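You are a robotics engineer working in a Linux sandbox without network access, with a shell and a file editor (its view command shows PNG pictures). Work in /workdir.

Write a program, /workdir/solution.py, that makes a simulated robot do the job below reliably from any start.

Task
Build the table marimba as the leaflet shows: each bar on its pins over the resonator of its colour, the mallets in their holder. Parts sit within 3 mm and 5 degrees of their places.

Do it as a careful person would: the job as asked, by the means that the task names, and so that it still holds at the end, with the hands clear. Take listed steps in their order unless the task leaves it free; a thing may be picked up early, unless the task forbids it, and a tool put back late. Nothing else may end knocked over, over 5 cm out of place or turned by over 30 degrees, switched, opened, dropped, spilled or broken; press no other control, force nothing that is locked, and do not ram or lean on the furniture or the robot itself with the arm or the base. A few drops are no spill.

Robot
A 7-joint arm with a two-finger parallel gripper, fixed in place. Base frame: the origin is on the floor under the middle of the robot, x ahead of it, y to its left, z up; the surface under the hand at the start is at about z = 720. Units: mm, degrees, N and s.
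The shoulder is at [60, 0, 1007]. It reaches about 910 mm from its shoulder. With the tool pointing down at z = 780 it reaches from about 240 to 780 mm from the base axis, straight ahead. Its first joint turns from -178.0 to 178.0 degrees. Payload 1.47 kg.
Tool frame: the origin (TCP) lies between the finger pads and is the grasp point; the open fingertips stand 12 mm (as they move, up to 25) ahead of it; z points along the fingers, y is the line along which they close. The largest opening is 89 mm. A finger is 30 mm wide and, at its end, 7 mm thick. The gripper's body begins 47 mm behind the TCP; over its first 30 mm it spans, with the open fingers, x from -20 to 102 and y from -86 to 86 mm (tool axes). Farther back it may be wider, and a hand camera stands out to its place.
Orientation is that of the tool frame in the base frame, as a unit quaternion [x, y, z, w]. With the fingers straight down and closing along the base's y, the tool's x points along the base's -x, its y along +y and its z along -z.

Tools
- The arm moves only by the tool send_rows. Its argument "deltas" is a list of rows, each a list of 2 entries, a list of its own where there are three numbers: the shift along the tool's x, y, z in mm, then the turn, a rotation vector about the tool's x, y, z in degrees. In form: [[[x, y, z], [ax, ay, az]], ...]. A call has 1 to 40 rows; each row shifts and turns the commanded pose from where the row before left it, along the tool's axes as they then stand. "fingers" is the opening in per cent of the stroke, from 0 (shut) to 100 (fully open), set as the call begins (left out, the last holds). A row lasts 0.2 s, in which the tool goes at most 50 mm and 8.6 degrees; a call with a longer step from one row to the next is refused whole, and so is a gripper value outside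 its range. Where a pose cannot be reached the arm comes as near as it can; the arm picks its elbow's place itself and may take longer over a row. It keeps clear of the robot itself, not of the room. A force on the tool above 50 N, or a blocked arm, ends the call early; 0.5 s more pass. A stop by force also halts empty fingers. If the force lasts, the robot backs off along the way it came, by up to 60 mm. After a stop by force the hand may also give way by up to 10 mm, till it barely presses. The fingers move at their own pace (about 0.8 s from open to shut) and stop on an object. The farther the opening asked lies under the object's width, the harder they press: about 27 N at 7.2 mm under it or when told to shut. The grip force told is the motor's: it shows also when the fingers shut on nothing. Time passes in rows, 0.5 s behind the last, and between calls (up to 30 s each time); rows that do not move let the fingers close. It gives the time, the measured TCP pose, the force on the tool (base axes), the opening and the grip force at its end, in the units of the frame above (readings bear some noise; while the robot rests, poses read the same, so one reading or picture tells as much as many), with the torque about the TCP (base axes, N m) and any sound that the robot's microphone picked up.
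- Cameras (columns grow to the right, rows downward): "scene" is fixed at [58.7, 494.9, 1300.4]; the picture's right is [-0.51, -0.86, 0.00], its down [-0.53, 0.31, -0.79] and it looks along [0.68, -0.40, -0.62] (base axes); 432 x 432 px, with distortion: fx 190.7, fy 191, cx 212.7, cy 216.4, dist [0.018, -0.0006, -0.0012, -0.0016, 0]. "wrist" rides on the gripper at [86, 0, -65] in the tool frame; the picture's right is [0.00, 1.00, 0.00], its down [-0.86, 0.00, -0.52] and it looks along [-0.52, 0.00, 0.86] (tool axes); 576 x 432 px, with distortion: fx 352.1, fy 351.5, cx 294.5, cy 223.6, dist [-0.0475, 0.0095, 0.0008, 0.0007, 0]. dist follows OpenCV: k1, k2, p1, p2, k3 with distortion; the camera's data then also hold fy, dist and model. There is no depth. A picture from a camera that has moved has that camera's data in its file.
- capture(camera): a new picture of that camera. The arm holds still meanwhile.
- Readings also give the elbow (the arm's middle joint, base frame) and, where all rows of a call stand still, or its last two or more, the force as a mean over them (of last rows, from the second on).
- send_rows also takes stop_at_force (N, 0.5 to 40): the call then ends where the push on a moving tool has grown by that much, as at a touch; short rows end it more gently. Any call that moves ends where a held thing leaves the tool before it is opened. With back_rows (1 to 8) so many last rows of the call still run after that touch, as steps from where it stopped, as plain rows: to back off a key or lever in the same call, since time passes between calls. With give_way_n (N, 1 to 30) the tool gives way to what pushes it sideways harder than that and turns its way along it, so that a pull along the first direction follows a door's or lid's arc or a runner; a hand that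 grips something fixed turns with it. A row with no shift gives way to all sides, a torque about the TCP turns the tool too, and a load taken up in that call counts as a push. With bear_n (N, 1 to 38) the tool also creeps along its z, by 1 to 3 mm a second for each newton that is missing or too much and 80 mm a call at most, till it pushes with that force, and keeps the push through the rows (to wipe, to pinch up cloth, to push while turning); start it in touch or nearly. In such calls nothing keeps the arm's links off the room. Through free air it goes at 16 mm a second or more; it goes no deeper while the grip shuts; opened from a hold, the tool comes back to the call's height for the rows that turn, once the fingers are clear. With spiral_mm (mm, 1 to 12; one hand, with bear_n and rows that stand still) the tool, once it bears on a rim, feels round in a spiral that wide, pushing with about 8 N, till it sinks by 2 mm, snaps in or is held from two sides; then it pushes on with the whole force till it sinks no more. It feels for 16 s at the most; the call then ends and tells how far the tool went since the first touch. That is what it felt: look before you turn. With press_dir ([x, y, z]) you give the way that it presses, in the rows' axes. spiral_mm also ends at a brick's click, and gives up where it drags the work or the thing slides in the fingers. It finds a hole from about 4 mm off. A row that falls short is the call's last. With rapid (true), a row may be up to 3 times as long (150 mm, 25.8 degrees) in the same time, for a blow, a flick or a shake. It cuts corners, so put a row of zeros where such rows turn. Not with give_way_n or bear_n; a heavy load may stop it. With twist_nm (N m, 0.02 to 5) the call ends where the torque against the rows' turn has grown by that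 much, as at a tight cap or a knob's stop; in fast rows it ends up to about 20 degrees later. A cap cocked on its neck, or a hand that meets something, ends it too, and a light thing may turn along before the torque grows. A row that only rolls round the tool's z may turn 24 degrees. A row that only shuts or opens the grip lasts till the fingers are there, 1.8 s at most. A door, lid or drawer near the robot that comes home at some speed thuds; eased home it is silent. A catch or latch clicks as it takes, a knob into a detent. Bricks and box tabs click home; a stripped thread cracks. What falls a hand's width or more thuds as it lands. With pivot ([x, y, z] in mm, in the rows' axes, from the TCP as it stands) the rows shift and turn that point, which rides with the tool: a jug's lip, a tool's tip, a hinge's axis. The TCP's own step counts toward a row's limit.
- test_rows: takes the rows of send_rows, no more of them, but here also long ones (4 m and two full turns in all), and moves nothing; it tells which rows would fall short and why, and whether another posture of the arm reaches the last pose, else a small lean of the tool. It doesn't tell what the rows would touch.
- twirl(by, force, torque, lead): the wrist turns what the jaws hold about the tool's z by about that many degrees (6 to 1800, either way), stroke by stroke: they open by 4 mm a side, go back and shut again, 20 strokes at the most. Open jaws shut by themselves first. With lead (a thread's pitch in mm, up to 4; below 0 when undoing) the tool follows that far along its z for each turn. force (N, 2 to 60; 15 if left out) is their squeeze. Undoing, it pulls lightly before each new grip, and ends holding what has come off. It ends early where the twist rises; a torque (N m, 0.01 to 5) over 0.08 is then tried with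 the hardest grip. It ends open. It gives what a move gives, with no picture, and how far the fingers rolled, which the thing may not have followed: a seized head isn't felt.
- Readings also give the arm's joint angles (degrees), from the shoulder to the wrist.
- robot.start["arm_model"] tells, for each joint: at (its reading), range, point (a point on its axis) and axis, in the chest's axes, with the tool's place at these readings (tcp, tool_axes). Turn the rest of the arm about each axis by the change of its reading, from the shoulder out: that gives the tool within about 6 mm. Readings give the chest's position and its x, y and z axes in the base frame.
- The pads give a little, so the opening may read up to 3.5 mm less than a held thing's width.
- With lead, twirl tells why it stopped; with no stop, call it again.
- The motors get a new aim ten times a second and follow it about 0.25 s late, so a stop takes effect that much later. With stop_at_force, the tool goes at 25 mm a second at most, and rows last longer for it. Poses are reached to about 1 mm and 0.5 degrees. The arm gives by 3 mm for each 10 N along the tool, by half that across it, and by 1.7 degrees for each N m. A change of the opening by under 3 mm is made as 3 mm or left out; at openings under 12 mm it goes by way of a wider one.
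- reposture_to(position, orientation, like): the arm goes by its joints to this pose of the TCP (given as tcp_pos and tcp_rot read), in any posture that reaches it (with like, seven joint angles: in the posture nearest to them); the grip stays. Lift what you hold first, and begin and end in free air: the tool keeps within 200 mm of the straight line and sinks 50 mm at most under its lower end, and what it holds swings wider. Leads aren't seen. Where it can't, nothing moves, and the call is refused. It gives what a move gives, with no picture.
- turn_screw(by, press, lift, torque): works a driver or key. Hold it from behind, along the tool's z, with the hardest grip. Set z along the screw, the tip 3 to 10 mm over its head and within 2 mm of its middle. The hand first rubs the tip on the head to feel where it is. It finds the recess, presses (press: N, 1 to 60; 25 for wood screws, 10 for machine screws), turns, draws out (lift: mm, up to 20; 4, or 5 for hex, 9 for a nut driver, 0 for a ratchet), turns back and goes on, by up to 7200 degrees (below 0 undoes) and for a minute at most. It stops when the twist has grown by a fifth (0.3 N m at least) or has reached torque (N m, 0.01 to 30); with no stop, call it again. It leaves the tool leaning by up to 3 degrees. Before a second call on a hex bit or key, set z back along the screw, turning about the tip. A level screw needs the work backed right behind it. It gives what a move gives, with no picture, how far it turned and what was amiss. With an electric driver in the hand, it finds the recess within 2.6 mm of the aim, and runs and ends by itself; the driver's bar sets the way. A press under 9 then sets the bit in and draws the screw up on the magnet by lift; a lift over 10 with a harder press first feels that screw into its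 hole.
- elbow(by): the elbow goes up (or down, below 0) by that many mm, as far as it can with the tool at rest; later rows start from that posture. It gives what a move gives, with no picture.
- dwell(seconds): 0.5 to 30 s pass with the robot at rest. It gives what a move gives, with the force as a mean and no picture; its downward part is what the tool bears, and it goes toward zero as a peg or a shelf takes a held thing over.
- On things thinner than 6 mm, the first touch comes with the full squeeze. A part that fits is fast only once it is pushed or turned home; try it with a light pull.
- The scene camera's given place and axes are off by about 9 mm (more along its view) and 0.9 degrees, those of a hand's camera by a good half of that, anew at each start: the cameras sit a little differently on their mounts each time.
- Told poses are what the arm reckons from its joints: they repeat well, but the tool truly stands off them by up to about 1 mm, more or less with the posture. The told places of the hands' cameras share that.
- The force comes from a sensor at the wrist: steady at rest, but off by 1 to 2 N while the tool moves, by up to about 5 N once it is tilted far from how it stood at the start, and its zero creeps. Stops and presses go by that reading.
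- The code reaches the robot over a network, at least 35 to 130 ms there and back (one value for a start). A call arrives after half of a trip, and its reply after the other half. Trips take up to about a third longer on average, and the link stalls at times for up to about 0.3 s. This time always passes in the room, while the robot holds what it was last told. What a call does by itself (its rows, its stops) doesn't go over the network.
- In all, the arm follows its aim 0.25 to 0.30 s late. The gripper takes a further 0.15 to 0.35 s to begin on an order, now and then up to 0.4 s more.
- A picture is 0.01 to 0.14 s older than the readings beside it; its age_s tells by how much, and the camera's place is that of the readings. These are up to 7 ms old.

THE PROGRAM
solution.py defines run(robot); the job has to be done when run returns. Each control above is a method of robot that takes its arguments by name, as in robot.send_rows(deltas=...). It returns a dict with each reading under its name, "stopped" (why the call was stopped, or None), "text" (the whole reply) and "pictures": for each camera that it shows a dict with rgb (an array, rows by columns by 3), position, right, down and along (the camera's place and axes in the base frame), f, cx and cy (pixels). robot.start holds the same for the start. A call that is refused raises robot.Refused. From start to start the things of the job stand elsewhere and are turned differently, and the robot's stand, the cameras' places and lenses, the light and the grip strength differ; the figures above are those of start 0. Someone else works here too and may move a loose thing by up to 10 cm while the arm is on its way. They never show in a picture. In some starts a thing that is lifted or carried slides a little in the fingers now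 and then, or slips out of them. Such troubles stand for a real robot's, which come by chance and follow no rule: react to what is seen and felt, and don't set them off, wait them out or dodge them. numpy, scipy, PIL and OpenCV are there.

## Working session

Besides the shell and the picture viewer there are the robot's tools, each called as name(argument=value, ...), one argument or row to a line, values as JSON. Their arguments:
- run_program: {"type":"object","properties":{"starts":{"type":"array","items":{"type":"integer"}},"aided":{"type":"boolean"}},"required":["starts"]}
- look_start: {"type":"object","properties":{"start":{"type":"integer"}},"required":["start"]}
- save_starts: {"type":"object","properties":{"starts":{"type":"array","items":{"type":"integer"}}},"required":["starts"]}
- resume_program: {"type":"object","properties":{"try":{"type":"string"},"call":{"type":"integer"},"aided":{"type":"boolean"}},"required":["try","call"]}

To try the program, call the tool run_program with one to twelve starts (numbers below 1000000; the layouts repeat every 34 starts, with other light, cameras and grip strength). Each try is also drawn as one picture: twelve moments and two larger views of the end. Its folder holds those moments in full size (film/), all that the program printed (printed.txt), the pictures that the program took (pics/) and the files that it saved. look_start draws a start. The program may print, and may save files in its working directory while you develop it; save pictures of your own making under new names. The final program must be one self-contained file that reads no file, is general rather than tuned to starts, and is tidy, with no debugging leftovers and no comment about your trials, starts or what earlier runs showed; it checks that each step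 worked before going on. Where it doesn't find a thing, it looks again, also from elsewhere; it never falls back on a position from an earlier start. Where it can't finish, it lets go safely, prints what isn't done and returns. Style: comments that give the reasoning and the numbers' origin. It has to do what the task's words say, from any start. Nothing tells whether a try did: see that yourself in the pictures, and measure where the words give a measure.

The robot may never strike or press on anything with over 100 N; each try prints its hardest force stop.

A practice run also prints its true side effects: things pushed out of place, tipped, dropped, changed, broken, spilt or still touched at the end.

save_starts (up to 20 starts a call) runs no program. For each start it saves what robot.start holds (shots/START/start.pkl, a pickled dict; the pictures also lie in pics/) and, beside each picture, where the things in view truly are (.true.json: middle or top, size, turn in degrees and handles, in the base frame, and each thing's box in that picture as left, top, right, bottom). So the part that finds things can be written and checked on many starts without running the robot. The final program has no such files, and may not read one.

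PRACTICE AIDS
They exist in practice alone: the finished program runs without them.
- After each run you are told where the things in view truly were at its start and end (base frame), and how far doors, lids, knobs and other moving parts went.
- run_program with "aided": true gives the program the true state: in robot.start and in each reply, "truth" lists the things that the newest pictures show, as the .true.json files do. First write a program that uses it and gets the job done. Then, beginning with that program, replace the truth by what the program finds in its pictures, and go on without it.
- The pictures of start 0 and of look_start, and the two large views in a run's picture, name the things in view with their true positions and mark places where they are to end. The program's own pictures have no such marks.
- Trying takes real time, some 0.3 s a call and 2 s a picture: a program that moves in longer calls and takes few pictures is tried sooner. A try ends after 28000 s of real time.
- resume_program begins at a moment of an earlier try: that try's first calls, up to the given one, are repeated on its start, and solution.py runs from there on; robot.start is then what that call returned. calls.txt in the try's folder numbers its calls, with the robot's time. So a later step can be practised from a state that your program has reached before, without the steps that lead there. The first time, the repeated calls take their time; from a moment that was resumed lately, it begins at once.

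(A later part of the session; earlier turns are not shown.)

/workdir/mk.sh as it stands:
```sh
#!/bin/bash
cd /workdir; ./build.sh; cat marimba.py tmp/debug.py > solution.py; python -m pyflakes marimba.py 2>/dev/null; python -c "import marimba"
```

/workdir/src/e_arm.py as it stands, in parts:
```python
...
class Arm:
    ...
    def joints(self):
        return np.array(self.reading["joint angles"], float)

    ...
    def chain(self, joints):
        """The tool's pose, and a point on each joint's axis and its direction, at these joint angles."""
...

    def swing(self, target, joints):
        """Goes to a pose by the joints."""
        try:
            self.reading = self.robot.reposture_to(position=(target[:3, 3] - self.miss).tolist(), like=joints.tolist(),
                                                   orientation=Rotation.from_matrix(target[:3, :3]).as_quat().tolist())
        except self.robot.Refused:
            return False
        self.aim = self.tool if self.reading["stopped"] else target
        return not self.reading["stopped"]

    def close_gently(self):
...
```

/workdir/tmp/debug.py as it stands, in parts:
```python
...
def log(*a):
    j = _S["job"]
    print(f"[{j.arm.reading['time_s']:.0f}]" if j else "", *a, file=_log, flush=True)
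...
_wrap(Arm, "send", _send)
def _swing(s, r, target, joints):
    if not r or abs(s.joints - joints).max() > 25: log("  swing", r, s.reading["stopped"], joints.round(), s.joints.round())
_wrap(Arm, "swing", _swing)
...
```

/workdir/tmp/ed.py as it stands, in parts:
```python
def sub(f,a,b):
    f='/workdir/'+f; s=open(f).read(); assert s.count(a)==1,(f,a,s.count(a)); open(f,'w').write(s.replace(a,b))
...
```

```bash
cd /workdir; export OMP_NUM_THREADS=1 OPENBLAS_NUM_THREADS=1; cat > tmp/e1.py <<'EOF'
import sys; sys.path.insert(0,'tmp')
from ed import *
sub('src/e_arm.py','''    def swing(self, target, joints):
        """Goes to a pose by the joints."""''','''    def swing(self, target, joints, splits=2):
        """Goes to a pose by the joints. A swing that is refused as too wide is made in halves."""''')
sub('src/e_arm.py','''        except self.robot.Refused:
            return False
        self.aim = self.tool if''','''        except self.robot.Refused:
            middle = (self.joints + joints) / 2
            return (splits > 0 and self.swing(self.chain(middle)[0], middle, splits - 1)
                    and self.swing(target, joints, splits - 1))
        self.aim = self.tool if''')
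sub('tmp/debug.py','def _swing(s, r, target, joints):','def _swing(s, r, target, joints, splits=2):')
sub('tmp/debug.py','''    if not r or abs(s.joints - joints).max() > 25: log("  swing", r,''','''    if not r or splits < 2 or abs(s.joints - joints).max() > 25: log("  swing", splits, r,''')
EOF
python tmp/e1.py; ./mk.sh; wc -l solution.py; cat src/c_seeing.py src/d_finding.py
```

```text
2031 solution.py
# ------------------------------------------------------------------------------------------------ seeing

# The wrist camera's place on the tool, as in the task; its axes are right, down and along.
MOUNT = pose((86.25, 0, -64.65), rot(-31.12 * Y) @ rot(90 * Z))

# Per paint: hue in degrees, its tolerance, the range of saturation and the range of brightness.
TINTS = {"red": (1, 6, 0.4, 1, 0.28, 1), "orange": (32, 5, 0.45, 1, 0.5, 1), "yellow": (54, 6, 0.4, 1, 0.45, 1),
         "green": (110, 26, 0.25, 1, 0.2, 1), "teal": (176, 14, 0.3, 1, 0.25, 1), "blue": (227, 12, 0.25, 1, 0.18, 1),
         "purple": (288, 18, 0.22, 1, 0.18, 1), "rosewood": (11, 7, 0.25, 0.9, 0.07, 0.78),
         "mahogany": (25, 5, 0.35, 0.7, 0.4, 1), "pale": (44, 14, 0.12, 0.75, 0.3, 1),
         "felt": (2, 7, 0.45, 0.9, 0.35, 0.85), "black": (0, 360, 0, 1, 0, 0.3), "grey": (0, 360, 0, 0.18, 0.3, 1),
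         "paper": (0, 360, 0, 0.15, 0.55, 1)}


def facing(points, normals, eye):
    """The cosine between each normal and the way to the eye, or to each of several eyes."""
    distance = np.sqrt((eye ** 2).sum(-1, keepdims=True) - 2 * eye @ points.T + (points ** 2).sum(1))
    return (eye @ normals.T - (points * normals).sum(1)) / distance


def edges_showing(edges, eye):
    """Which edge samples face the eye. A face seen all but edge on blurs its two edges into one: they are left out."""
    one, other = facing(edges[:, :3], edges[:, 6:9], eye), facing(edges[:, :3], edges[:, 9:12], eye)
    sharp = (np.maximum(one, other) > 0.1) & (abs(np.minimum(one, other) - 0.03) > 0.025)
    return np.where(edges[:, 12] > 0, one * other < 0, sharp)


def spots_showing(spots, eye):
    return facing(spots[:, :3], spots[:, 3:6], eye) > 0.25


def told_pose(data):
    axes = np.c_[data["right"], data["down"], data["along"]]
    return pose(data["position"], Rotation.from_matrix(axes).as_matrix())


class Picture:
    """A picture of the wrist camera. mount is its told pose on the tool, mount_error its true pose in the told one."""

    def __init__(self, data, opening, mount, mount_error):
        self.rgb = np.asarray(data["rgb"], np.float32)
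        self.focal = np.array([data["f"], data.get("fy", data["f"])])
        self.centre = np.array([data["cx"], data["cy"]])
        self.dist = np.array(data.get("dist", np.zeros(5)), float)
        self.size = np.array(self.rgb.shape[1::-1])
        self.told = told_pose(data)
        self.tool = self.told @ inverse(mount)
        self.camera = self.told @ mount_error
        self.fingers = finger_boxes(opening).grown(0.8).at(self.tool)
        self._paints = self._slopes = None

    @property
    def eye(self):
        return self.camera[:3, 3]

    def project(self, points):
        """Pixels of points, and which of them lie in the picture."""
        x, y, depth = (self.camera[:3, :3].T @ (points - self.eye).reshape(-1, 3).T).astype(np.float32)
        x, y = x / np.maximum(depth, 1), y / np.maximum(depth, 1)
        k1, k2, p1, p2, k3, fx, fy, cx, cy = np.r_[self.dist, self.focal, self.centre].tolist()
        r2 = np.minimum(x * x + y * y, 2)
        gain = 1 + r2 * (k1 + r2 * (k2 + r2 * k3)) + 2 * p1 * y + 2 * p2 * x
        column, row = (x * gain + p2 * r2) * fx + cx, (y * gain + p1 * r2) * fy + cy
        inside = (depth > 20) & (column > 3) & (row > 3) & (column < self.size[0] - 4) & (row < self.size[1] - 4)
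        return np.c_[column, row].reshape(*points.shape[:-1], 2), inside.reshape(points.shape[:-1])

    def rays(self, pixels):
        matrix = np.array([[self.focal[0], 0, self.centre[0]], [0, self.focal[1], self.centre[1]], [0, 0, 1]])
        flat = cv2.undistortPoints(np.asarray(pixels, float).reshape(-1, 1, 2), matrix, self.dist)[:, 0]
        return unit(np.c_[flat, np.ones(len(flat))] @ self.camera[:3, :3].T)

    def sees(self, points, boxes):
        return self.project(points)[1] & ~Boxes.join([boxes, self.fingers]).hide(self.eye, points)

    def clear_down_to(self, height, boxes):
        """The pixels through which the camera sees down to a height, worked out on an 8 pixel grid."""
        columns, rows = np.meshgrid(*(np.arange(4, size, 8) for size in self.size))
        rays = self.rays(np.c_[columns.ravel(), rows.ravel()])
        ends = self.eye + rays * np.clip((height - self.eye[2]) / np.minimum(rays[:, 2:], -0.1), 1, None)
        clear = ~Boxes.join([boxes, self.fingers]).hide(self.eye, ends).reshape(columns.shape)
        return cv2.resize(clear.astype(np.uint8), tuple(self.size), interpolation=cv2.INTER_NEAREST) > 0

    @property
    def paints(self):
        """Per paint, a map of how well each pixel agrees with it, from 0 to 1."""
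        if self._paints is None:
            hue, saturation, value = cv2.split(cv2.cvtColor(cv2.GaussianBlur(self.rgb / 255, (0, 0), 0.8),
                                                            cv2.COLOR_RGB2HSV))
            maps = []
            for name in PAINTS:
                middle, width, s0, s1, v0, v1 = TINTS[name]
                off = np.maximum(abs((hue - middle + 180) % 360 - 180) - width, 0) / 3
                if name == "orange":        # shade turns it towards red, and glare towards yellow
                    off[(saturation > 0.72) & (value > 0.45) & (hue > 19) & (hue < middle)] = 0
                    off[(value > 0.985) & (hue > middle) & (hue < 53)] = 0
                off += (np.maximum(np.where(value > 0.985, s0 / 2, s0) - saturation, 0) +
                        np.maximum(saturation - s1, 0)) / 0.1
                off += (np.maximum(v0 - value, 0) + np.maximum(value - v1, 0)) / 0.1
                maps.append(np.exp(-off * off).astype(np.float16))
            self._paints = np.array(maps)
        return self._paints

    @property
    def slopes(self):
        """Per direction (8 of them), a map of how much the colour steps that way within about 3 pixels."""
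        if self._slopes is None:
            soft = cv2.GaussianBlur(self.rgb, (0, 0), 1.0)
            across, down = (cv2.Sobel(soft, cv2.CV_32F, *order, scale=1 / 8) for order in ((1, 0), (0, 1)))
            xx, xy, yy = ((one * other).sum(2) for one, other in ((across, across), (across, down), (down, down)))
            strength = np.minimum(np.sqrt(xx + yy) / 16, 1)
            way = np.arctan2(2 * xy, xx - yy) / 2
            self._slopes = np.array([cv2.GaussianBlur(cv2.dilate(strength * np.cos(way - np.pi * k / 8) ** 8,
                                                                 np.ones((3, 3))), (0, 0), 1.5)
                                     for k in range(8)], np.float16)
        return self._slopes

    def edge_points(self, edges, at, boxes):
        """Of a shape's edge samples, those in sight: their index, pixel and normal in the picture."""
        points = apply(at, edges[:, :3])
        index = np.nonzero(edges_showing(edges, apply(inverse(at), self.eye)))[0]
        index = index[self.sees(points[index], boxes)]
        pixels = self.project(points[index])[0]
        tangents = unit(self.project(points[index] + edges[index, 3:6] @ at[:3, :3].T)[0] - pixels)
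        return index, pixels, tangents[:, ::-1] * (1, -1)

    def find_edges(self, pixels, normals, reach):
        """Along each normal, the offset to the best colour step within reach pixels (nan if there is none)."""
        if not len(pixels):
            return np.zeros(0)
        steps = np.arange(-reach - 1, reach + 1.01, 0.5)
        line = pixels[:, None] + steps[:, None] * normals[:, None]
        aside = normals[:, None, ::-1] * (1, -1)
        profile = sum(cv2.remap(self.rgb, (line + k * aside).astype(np.float32), None, cv2.INTER_CUBIC,
                                borderMode=cv2.BORDER_REPLICATE) for k in (-1, 0, 1)) / 3
        # Steps are taken relative to the brightness, so that edges in shade count as well.
        slope = np.linalg.norm(profile[:, 2:] - profile[:, :-2], axis=2)
        contrast = slope[:, 1:-1] / (0.35 + profile[:, 2:-2].max(2) / 255)
        peak = (slope[:, 1:-1] >= slope[:, 2:]) & (slope[:, 1:-1] >= slope[:, :-2]) & (contrast > 9)
        merit = peak * np.minimum(contrast, 40) * np.exp(-(steps[2:-2] / reach) ** 2)
        rows, best = np.arange(len(pixels)), merit.argmax(1)
        before, top, after = (slope[rows, best + k] for k in range(3))
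        offset = steps[best + 2] + 0.25 * (before - after) / np.minimum(before - 2 * top + after, -1e-6)
        return np.where(merit.max(1) > 0, offset, np.nan)

    def measure(self, shape, at, boxes, reach):
        """Edge samples found in the picture: their places, how far off each is (pixels), and how that
        changes as the point moves (pixels per mm, base axes)."""
        index, pixels, normals = self.edge_points(shape.edges, at, boxes)
        offset = self.find_edges(pixels, normals, reach)
        found = np.isfinite(offset)
        points = apply(at, shape.edges[index[found], :3])
        local = (points - self.eye) @ self.camera[:3, :3]
        scaled = normals[found] * self.focal / local[:, 2:]
        change = np.c_[scaled, -(scaled * local[:, :2]).sum(1) / local[:, 2]] @ self.camera[:3, :3].T
        return points, offset[found], change


def pose_rows(points, change, origin, axes=np.eye(3)):
    """How edge offsets change with a shift (mm) and a turn (degrees) about origin, both along axes."""
    return np.c_[change @ axes, np.radians(np.cross(points - origin, change)) @ axes]


def robust_step(rows, offsets, reach, stiffness, pull):
    """A Gauss-Newton step that heeds outliers little; a prior of that stiffness pulls it towards pull."""
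    step = np.zeros(rows.shape[1])
    for scale in (0.7, 0.4, 0.25):
        weight = 1 / (1 + ((offsets - rows @ step) / (scale * reach)) ** 2)
        step = np.linalg.solve(rows.T @ (rows * weight[:, None]) + np.diag(stiffness),
                               rows.T @ (weight * offsets) + stiffness * pull)
    return step


LOOSE = (8, 8, 8, 10, 10, 10)               # how far a pose may stray from its guess: mm along, degrees about
LEVEL = (8, 8, 2, 0.05, 0.05, 5)            # the same for a thing that stands on the table
FINE = (3, 2, 2)                            # search widths in pixels, one per round, from a good guess
WIDE = (7, 6, 4, 4, 3, 2, 2)


def fit(shape, guess, pictures, boxes, reaches=WIDE, play=LOOSE, axes=np.eye(3)):
    """Moves a shape till its edges lie on those of the pictures."""
    at = guess
    for reach in reaches:
        hiding = Boxes.join([boxes, shape.boxes.at(at)])
        points, offsets, change = (np.concatenate(part) for part in
                                   zip(*(picture.measure(shape, at, hiding, reach) for picture in pictures)))
        pull = (np.array(difference(at, guess)) @ axes).ravel()
        step = robust_step(pose_rows(points, change, at[:3, 3], axes), offsets, reach,
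                           1 / np.square(play, dtype=float), pull)
        at = nudge(at, axes @ step[:3], axes @ step[3:])
    return at


class Match:
    """How well pictures bear out a shape at a pose: shares of its edges and paints that are found."""

    def __init__(self, shape, at, pictures, boxes, within=1.0):
        hiding = Boxes.join([boxes, shape.boxes.at(at)])
        hits, edges, agreement, names = [], [], [], []
        points = apply(at, shape.spots[:, :3])
        for picture in pictures:
            index, pixels, normals = picture.edge_points(shape.edges, at, hiding)
            hits.append(np.nan_to_num(abs(picture.find_edges(pixels, normals, 2)), nan=9) < within)
            edges.append(shape.edges[index])
            showing = spots_showing(shape.spots, apply(inverse(at), picture.eye))
            index = np.nonzero(showing & picture.sees(points, hiding))[0]
            column, row = np.rint(picture.project(points[index])[0]).astype(int).T
            names.append(shape.spots[index, 6].astype(int))
            agreement.append(picture.paints[names[-1], row, column].astype(float))
        hits, edges, agreement, names = (np.concatenate(part) for part in (hits, edges, agreement, names))
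        self.count = len(hits)
        self.edges = hits.sum() / (len(hits) + 4)
        # A part that is long in x fits nearly as well when slid along itself; only the edges across its ends tell.
        across_ends = (abs(edges[:, 0]) > shape.corners[-1, 0] - 18) & (abs(edges[:, 3]) < 0.9)
        self.ends = hits[across_ends].sum() / (across_ends.sum() + 3)
        # The shape's first paint is the one that tells it from others; out of sight, it counts as doubtful.
        shares = [agreement[names == name].mean() for name in set(names) if (names == name).sum() > 2]
        self.paint = min(shares + [1.0 if (names == shape.spots[0, 6]).sum() > 2 else 0.2])
        self.score = self.edges + 0.4 * self.paint
        # A thing that is there shows over two thirds of its edges; by chance, up to about half are found.
        self.good = self.score > 0.92 and self.paint > 0.15
        # Shade and glare can spoil any colour. To confirm a part that is known to be there, its edges will do.
        self.confirms = self.good or (self.edges > 0.85 and self.count > 50)


class Search:
    """A quick and forgiving Match for many poses at once, all of them about the given height."""

    def __init__(self, shape, pictures, boxes, height):
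        self.shape, self.pictures, self.boxes = shape, pictures, boxes
        samples = 200 if shape.edges[:, 12].all() else 80       # of a round thing's edges few show at a time
        self.edges = shape.edges[np.random.default_rng(0).permutation(len(shape.edges))[:samples]]
        self.clear = [picture.clear_down_to(height + 35, boxes) for picture in pictures]

    def scores(self, poses):
        if len(poses) > 2000:
            return np.concatenate([self.scores(poses[k:k + 2000]) for k in range(0, len(poses), 2000)])
        edges, spots, sums = self.edges, self.shape.spots, np.zeros((4, len(poses)))
        for picture, clear in zip(self.pictures, self.clear):
            eyes = np.einsum("ni,nij->nj", picture.eye - poses[:, :3, 3], poses[:, :3, :3])

            def look(points, showing):
                pixels, inside = picture.project(apply(poses, points))
                column, row = np.moveaxis(np.rint(pixels * inside[..., None]).astype(int), -1, 0)
                return pixels, row, column, showing & inside & clear[row, column]

            pixels, row, column, seen = look(edges[:, :3], edges_showing(edges, eyes))
            tangent = picture.project(apply(poses, edges[:, :3] + edges[:, 3:6]))[0] - pixels
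            way = np.rint(np.arctan2(tangent[..., 0], -tangent[..., 1]) * 8 / np.pi).astype(int) % 8
            sums[:2] += (picture.slopes[way, row, column] * seen).sum(1, dtype=float), seen.sum(1)
            _, row, column, seen = look(spots[:, :3], spots_showing(spots, eyes))
            sums[2:] += (picture.paints[spots[:, 6].astype(int), row, column] * seen).sum(1, dtype=float), seen.sum(1)
        return sums[0] / (sums[1] + 8) + sums[2] / (sums[3] + 4)
< truncated lines 254-286 >
...se, and its Match."""
    steps = np.arange(-reach, reach + 1, 4.0)
    search = Search(FRAME, [picture], NOTHING, TABLE_Z + RACK_TOP)
    guesses = spread_over(near[:3, 3] + lattice(steps, steps, [0]), [rot(yaw * Z) @ near[:3, :3] for yaw in yaws])
    fits = [fit(FRAME, guess, [picture], NOTHING, play=(10, 10, 10, 0.7, 0.7, 2))
            for guess in search.best(guesses, (3, 3, 5, 0, 0, 1), keep=3)[0]]
    return max(((at, Match(FRAME, at, [picture], NOTHING)) for at in fits), key=lambda pair: pair[1].score)


def calibrate(at, pictures):
    """Fits the frame's pose and the camera's seat on its mount together, to pictures from several sides.

    Each told camera pose may be off by itself too, by up to a millimetre. The mount is off by about 5 mm
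    and half a degree, as the task says: too far for the edge search, so each picture is first lined up
    with the frame by itself. Gives the pose and the mount's error, or None.
    """
    used, own, mount_error = [], [], np.eye(4)
    for picture in pictures:
        picture.camera = picture.told
        seen_at, match = find_frame(picture, at, 24, [0])
        if match.edges > 0.75 and match.count > 80:
            error = inverse(picture.told) @ at @ inverse(seen_at) @ picture.told
            used.append(picture)
            own.append(np.r_[error[:3, 3], rot_vector(error[:3, :3])])
    if len(used) < 3:
        return None
    own = np.array(own)
    play = np.r_[20, 20, 5, 0.05, 0.05, 5, 8, 8, 8, 1, 1, 1, np.tile([0.4] * 3 + [0.07] * 3, len(used))]
    for reach in (4, 4, 3, 3, 2, 2):
        rows, offsets = [], []
        for k, picture in enumerate(used):
            picture.camera = picture.told @ pose(own[k, :3], rot(own[k, 3:])) @ mount_error
            points, offset, change = picture.measure(FRAME, at, FRAME.boxes.at(at), reach)
            row = np.zeros((len(points), len(play)))
            row[:, :6] = pose_rows(points, change, at[:3, 3])
            row[:, 6:12] = row[:, 12 + 6 * k:18 + 6 * k] = -pose_rows(points, change, picture.eye,
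                                                                      picture.camera[:3, :3])
            rows.append(row)
            offsets.append(offset)
        pull = -np.r_[0, 0, at[2, 3] - TABLE_Z, rot_vector(at[:3, :3])[:2], 0,
                      mount_error[:3, 3], rot_vector(mount_error[:3, :3]), own.ravel()]
        step = robust_step(np.vstack(rows), np.concatenate(offsets), reach, 1 / play ** 2, pull)
        at = nudge(at, step[:3], step[3:6])
        mount_error = mount_error @ pose(step[6:9], rot(step[9:12]))
        own += step[12:].reshape(-1, 6)
    for picture in pictures:
        if picture not in used:
            picture.camera = picture.told @ mount_error
    return (at, mount_error) if Match(FRAME, at, used, NOTHING).edges > 0.8 else None
# ----------------------------------------------------------------------------------------------- finding


class Part:
    """One of the kit's loose parts: its shape, where it was last seen (or None) and whether it is built in."""

    def __init__(self, kind, shape, colour=None):
        self.kind, self.shape, self.colour = kind, shape, colour
        self.name = f"{colour} {kind}" if colour in COLOURS else kind
        self.at, self.done = None, False
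        self.grips = self.spare_grips = self.seen = self.origin = None
        self.moves = 0

    def ways_to_lie(self):
        """Rotations that the part may rest in, near enough for a search to take over."""
        if self.kind == "bar":
            return [rot(yaw * Z) @ rot(pitch * Y) @ rot(roll * X)
                    for yaw, pitch, roll in lattice(range(0, 180, 9), (-9, 0, 9), (-22, 0, 22, 90))]
        rolls = range(0, 90, 15) if self.kind == "resonator" else [0]
        standing = [rot(tip * X) @ rot(roll * Z) for tip in (0, 180) for roll in rolls]
        return standing + [rot(yaw * Z) @ rot(tilt * Y) for yaw, tilt in lattice(range(0, 360, 10), (8, 72, 88, 104))]


def patch_rays(picture, paint):
    """The rays to the patches of a paint, each patch's width and area per mm of its distance, and its purity.

    Paint is purer than wood of the same hue, and black purer than shade: cutting at several levels of purity
    parts a patch from such neighbours in any light.
    """
    soft = cv2.GaussianBlur(picture.rgb, (0, 0), 0.8) / 255
    purity = 0.9 - 3 * soft.max(2) if paint == "black" else np.ptp(soft, axis=2)
    rows = [np.zeros((0, 6))]
    for level in (0, 0.3, 0.42, 0.54, 0.66):
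        mask = (picture.paints[PAINTS.index(paint)] > 0.5) & (purity > level)
        _, labels, stats, _ = cv2.connectedComponentsWithStats(mask.astype(np.uint8))
        mean = np.bincount(labels.ravel(), purity.ravel()) / np.maximum(stats[:, 4], 1)
        rows.append(np.c_[stats, mean][1:][stats[1:, 4] > 25])
    rows = np.vstack(rows)
    rows = rows[rows[:, 4] > 0.25 * rows[:, 2:4].max(1) ** 2]       # not a streak
    rays = picture.rays(rows[:, :2] + (rows[:, 2:4] - 1) / 2) if len(rows) else np.zeros((0, 3))
    return rays, rows[:, 2:4].max(1) / picture.focal[0], rows[:, 4] / picture.focal[0] ** 2, rows[:, 5]


def colour_seeds(paint, pictures, boxes, around, reach):
    """Where rays to patches of a paint meet, within reach of a place, each with one of its rays; likeliest first."""
    patches = [patch_rays(picture, paint) for picture in pictures]
    heights = TABLE_Z + np.arange(6, 230, 3.0)
    seeds = []
    for picture, found in zip(pictures, patches):
        for ray, width, area, purity in zip(*found):
            depth = (heights - picture.eye[2]) / min(ray[2], -0.1)
            points = picture.eye + depth[:, None] * ray
            # A band, a collar, a head or half a bar shows as a patch 12 to 80 mm across.
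            points = points[(area * depth ** 2 > 70) & (width * depth > 12) & (width * depth < 80) & (depth > 60) &
                            (np.linalg.norm(points[:, :2] - around[:2], axis=1) < reach)]
            if not len(points):
                continue
            votes = np.zeros((2, len(points)))
            for other, (rays, *_) in zip(pictures, patches):
                miss = np.linalg.norm(np.cross((points - other.eye)[:, None], rays), axis=2).min(1, initial=99)
                vote = np.exp(-(miss / 9) ** 2)
                votes += vote, np.maximum(other.sees(points, boxes), vote)
            merit = votes[0] / (votes[1] + 1)
            seeds.append((merit.max() + purity * (paint in COLOURS), points[merit.argmax()], ray))
    chosen = []
    for _, point, ray in sorted(seeds, key=lambda seed: -seed[0]):
        if all(np.linalg.norm(point - other) > 14 for other, _ in chosen):
            chosen.append((point, ray))
    return chosen[:8 if paint in COLOURS else 24]


def colour_guesses(part, paint, seed, ray):
    """The part with its painted spot at the seed, or farther along the ray so that it rests on table or tray."""
    guesses = spread_over([seed - 3 * Z], part.ways_to_lie())
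    if part.kind == "resonator":
        guesses = guesses @ pose(COLLAR / 2 * Z)
    if paint == "rosewood":             # the patch is the wood on one side of the band
        guesses = np.concatenate([guesses @ pose(end * (part.shape.length / 4 + 6) * X) for end in (1, -1)])
    above = part.shape.boxes.lowest(guesses) - TABLE_Z - TRAY_TOP / 2
    resting = guesses.copy()
    resting[:, :3, 3] += above[:, None] * ray / -min(ray[2], -0.1)
    return np.concatenate([guesses[above > -12], resting])


def line_guesses(part, pictures, around, reach):
    """Poses of a rail or the panel along each long straight edge in the pictures."""
    # Each way to lie: the roll about the part's length, its middle's height and its upper edges' height.
    ways = [(0, 7, 14), (90, 7, 14), (-90, 7, 14)] if part.kind == "rail" else [(0, 24, 48), (90, 3, 6)]
    guesses = []
    for picture in pictures:
        outline = cv2.Canny(cv2.GaussianBlur(picture.rgb, (0, 0), 0.8).astype(np.uint8), 50, 110)
        lines = cv2.HoughLinesP(outline, 1, np.pi / 360, 50, minLineLength=70, maxLineGap=8)
        for ends, (roll, middle, top), floor in itertools.product([] if lines is None else lines, ways, (0, TRAY_TOP)):
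            rays = picture.rays(ends)
            one, other = picture.eye + rays * (TABLE_Z + floor + top - picture.eye[2]) / np.minimum(rays[:, 2:], -0.1)
            slack = (part.shape.length - np.linalg.norm(other - one)) / 2
            if not -10 < slack < 130:
                continue
            along = unit(other - one)
            axes = np.c_[along, np.cross(Z, along), Z]
            side = abs(part.shape.corners[0] @ rot(roll * X)[1]) if roll else abs(part.shape.corners[0, 1])
            offsets = lattice(np.arange(-max(slack, 0) - 4, max(slack, 0) + 5, 8), (-side, side), [middle - top])
            guesses.append(spread_over((one + other) / 2 + offsets @ axes.T, [axes @ rot(roll * X)]))
    guesses = np.concatenate(guesses) if guesses else np.zeros((0, 4, 4))
    return guesses[np.linalg.norm(guesses[:, :2, 3] - around[:2], axis=1) < reach]


def nearest_views(pictures, place, boxes, most=3):
    """The nearest few pictures that have a clear sight of a place."""
    probe = place + lattice((-15, 15), (-15, 15), [15])
    able = [picture for picture in pictures if picture.sees(probe, boxes).sum() > 1]
    return sorted(able, key=lambda picture: np.linalg.norm(picture.eye - place))[:most]


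def settle(part, guess, pictures, boxes, play=LOOSE, reaches=WIDE):
    """Fits a loose part and settles what pictures leave open. Gives the pose and its Match."""
    at = fit(part.shape, guess, pictures, boxes, reaches, play)
    if part.kind == "bar" and at[2, 2] < 0:
        at = at @ turn(180 * X)         # both faces look alike
    if part.kind == "mallet":           # its roll is free: x is made level
        level = unit(np.cross(Y if at[2, 2] > 0.9 else Z, at[:3, 2]))
        at = pose(at[:3, 3], np.c_[level, np.cross(at[:3, 2], level), at[:3, 2]])
    match = Match(part.shape, at, pictures, boxes)
    # What seems nearly level most likely is level, and rests on what is under it. From above, the lean of a
    # tube or a stick on its point is hardest to tell, but it can hardly have one.
    axis = abs(at[2, :3]).argmax()
    up = unit(at[:3, axis] * np.sign(at[2, axis]) + part.shape.droop * at[:3, 2])
    if angle(up, Z) < (18 if axis == 2 and part.kind in ("resonator", "mallet") else 3):
        level = nudge(at, 0 * Z, angle(up, Z) * unit(np.cross(up, Z)))
        floors = boxes.tops_near(apply(at, part.shape.corners.mean(0)), part.shape.length / 2)
        step = min(floors - part.shape.boxes.lowest(level), key=abs, default=9)
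        rests = abs(step) < (4.4 if part.kind == "mallet" else 2.5)
        level = fit(part.shape, nudge(level, rests * step * Z), pictures, boxes, WIDE[3:],
                    (*play[:2], 0.03 if rests else play[2], 0.02, 0.02, 10))
        other = Match(part.shape, level, pictures, boxes)
        sunk = rests and step > 1 and part.kind != "mallet"         # no fit, however good, puts it into the floor
        if other.edges > match.edges - 0.1 or sunk:
            return level, other
    return at, match


def find(part, pictures, boxes, around, reach, seat):
    """The poses within reach of a place that the pictures bear out for a part, each with its Match."""
    def tried(groups):
        rough = []
        for guesses, views, spread in groups:
            if views and len(guesses):
                search = Search(part.shape, views, boxes, np.median(guesses[:, 2, 3]))
                rough += zip(*search.best(guesses, spread, 14 if len(groups) == 1 else 3))
        rough = [(guess, nearest_views(pictures, guess[:3, 3], boxes, 4))
                 for guess, _ in sorted(rough, key=lambda pair: -pair[1])[:14]]
        fits = [settle(part, guess, views, boxes) for guess, views in rough if views]
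        return [(at, match) for at, match in fits if match.good and part.shape.boxes.lowest(at) > TABLE_Z - 6]

    if part.kind in ("rail", "panel"):
        views = nearest_views(pictures, around, boxes, 5) or pictures
        found = tried([(line_guesses(part, views, around, reach), views, (5, 5, 2, 1, 1, 1))])
        # It may also have dropped on its way into its seat, and hang there askew.
        askew = seat @ spread_over(lattice(range(-32, 33, 8), [0], range(-18, 61, 6)),
                                   [rot(pitch * Y) for pitch in range(-24, 25, 3)])
        found += tried([(askew, nearest_views(pictures, seat[:3, 3], NOTHING, 4), (4, 4, 3, 1, 1, 1))])
        return [(at, match) for at, match in found if match.ends > 0.66]
    # Glare can wash a colour out; a resonator's black mouth and a bar's dark wood still show then.
    for paint in [part.colour] + {"resonator": ["black"], "bar": ["rosewood"], "mallet": []}[part.kind]:
        found = tried([(colour_guesses(part, paint, seed, ray), nearest_views(pictures, seed, boxes), (4, 4, 4, 6, 6, 6))
                       for seed, ray in colour_seeds(paint, pictures, boxes, around, reach)])
        if found:
            break
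    return found


def packed(part, frame, pictures, boxes):
    """The same as find, for the places that the tray has for rails, panel and mallets."""
    places = {"rail": [(-168, -5, 7), (-210, -5, 7)], "panel": [(-124, -5, 24)], "mallet": [(15, -430, 147), (-55, -430, 147)]}
    found = []
    for place in places.get(part.kind, []):
        guess = frame @ pose(place + TRAY_TOP * Z, rot(90 * Z))
        views = nearest_views(pictures, guess[:3, 3], boxes, 4)
        if views:
            found.append(settle(part, guess, views, boxes, (4, 4, 1, 1, 1, 5) if part.kind == "mallet" else LOOSE))
    return [(at, match) for at, match in found if match.score > 1.1]


def leanings(upright):
    """The poses of a mallet in a hole: 1.8 mm of play over 25 mm let it lean by 4 degrees."""
    leans = [rot(lean) for lean in lattice(np.arange(-4, 4.1, 0.8), np.arange(-4, 4.1, 0.8), [0])]
    return upright @ spread_over([-130 * Z], leans) @ pose(130 * Z)


def find_leaflet(frame, pictures):
    """The leaflet stands behind the frame and leans away from it. Gives its pose and its Match."""
    boxes = FRAME.boxes.at(frame)
    guesses = frame @ spread_over(lattice(np.arange(90, 330, 8), np.arange(-300, 301, 10), [0]),
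                                  [rot(yaw * Z) @ rot(LEAFLET_LEAN * Y) for yaw in range(-24, 25, 3)])
    guess = Search(LEAFLET, pictures, boxes, TABLE_Z).best(guesses, (4, 4, 1, 0, 0, 1), 4)[0][0]
    at = fit(LEAFLET, guess, pictures, boxes, play=(10, 10, 3, 0.3, 2, 5))
    return at, Match(LEAFLET, at, pictures, boxes, within=2)


def kit():
    return ([Part("resonator", resonator_shape(colour), colour) for colour in COLOURS] +
            [Part("panel", panel_shape())] + [Part("rail", rail_shape()) for _ in range(2)] +
            [Part("bar", bar_shape(colour), colour) for colour in COLOURS] +
            [Part("mallet", mallet_shape(), "black") for _ in range(2)])
```

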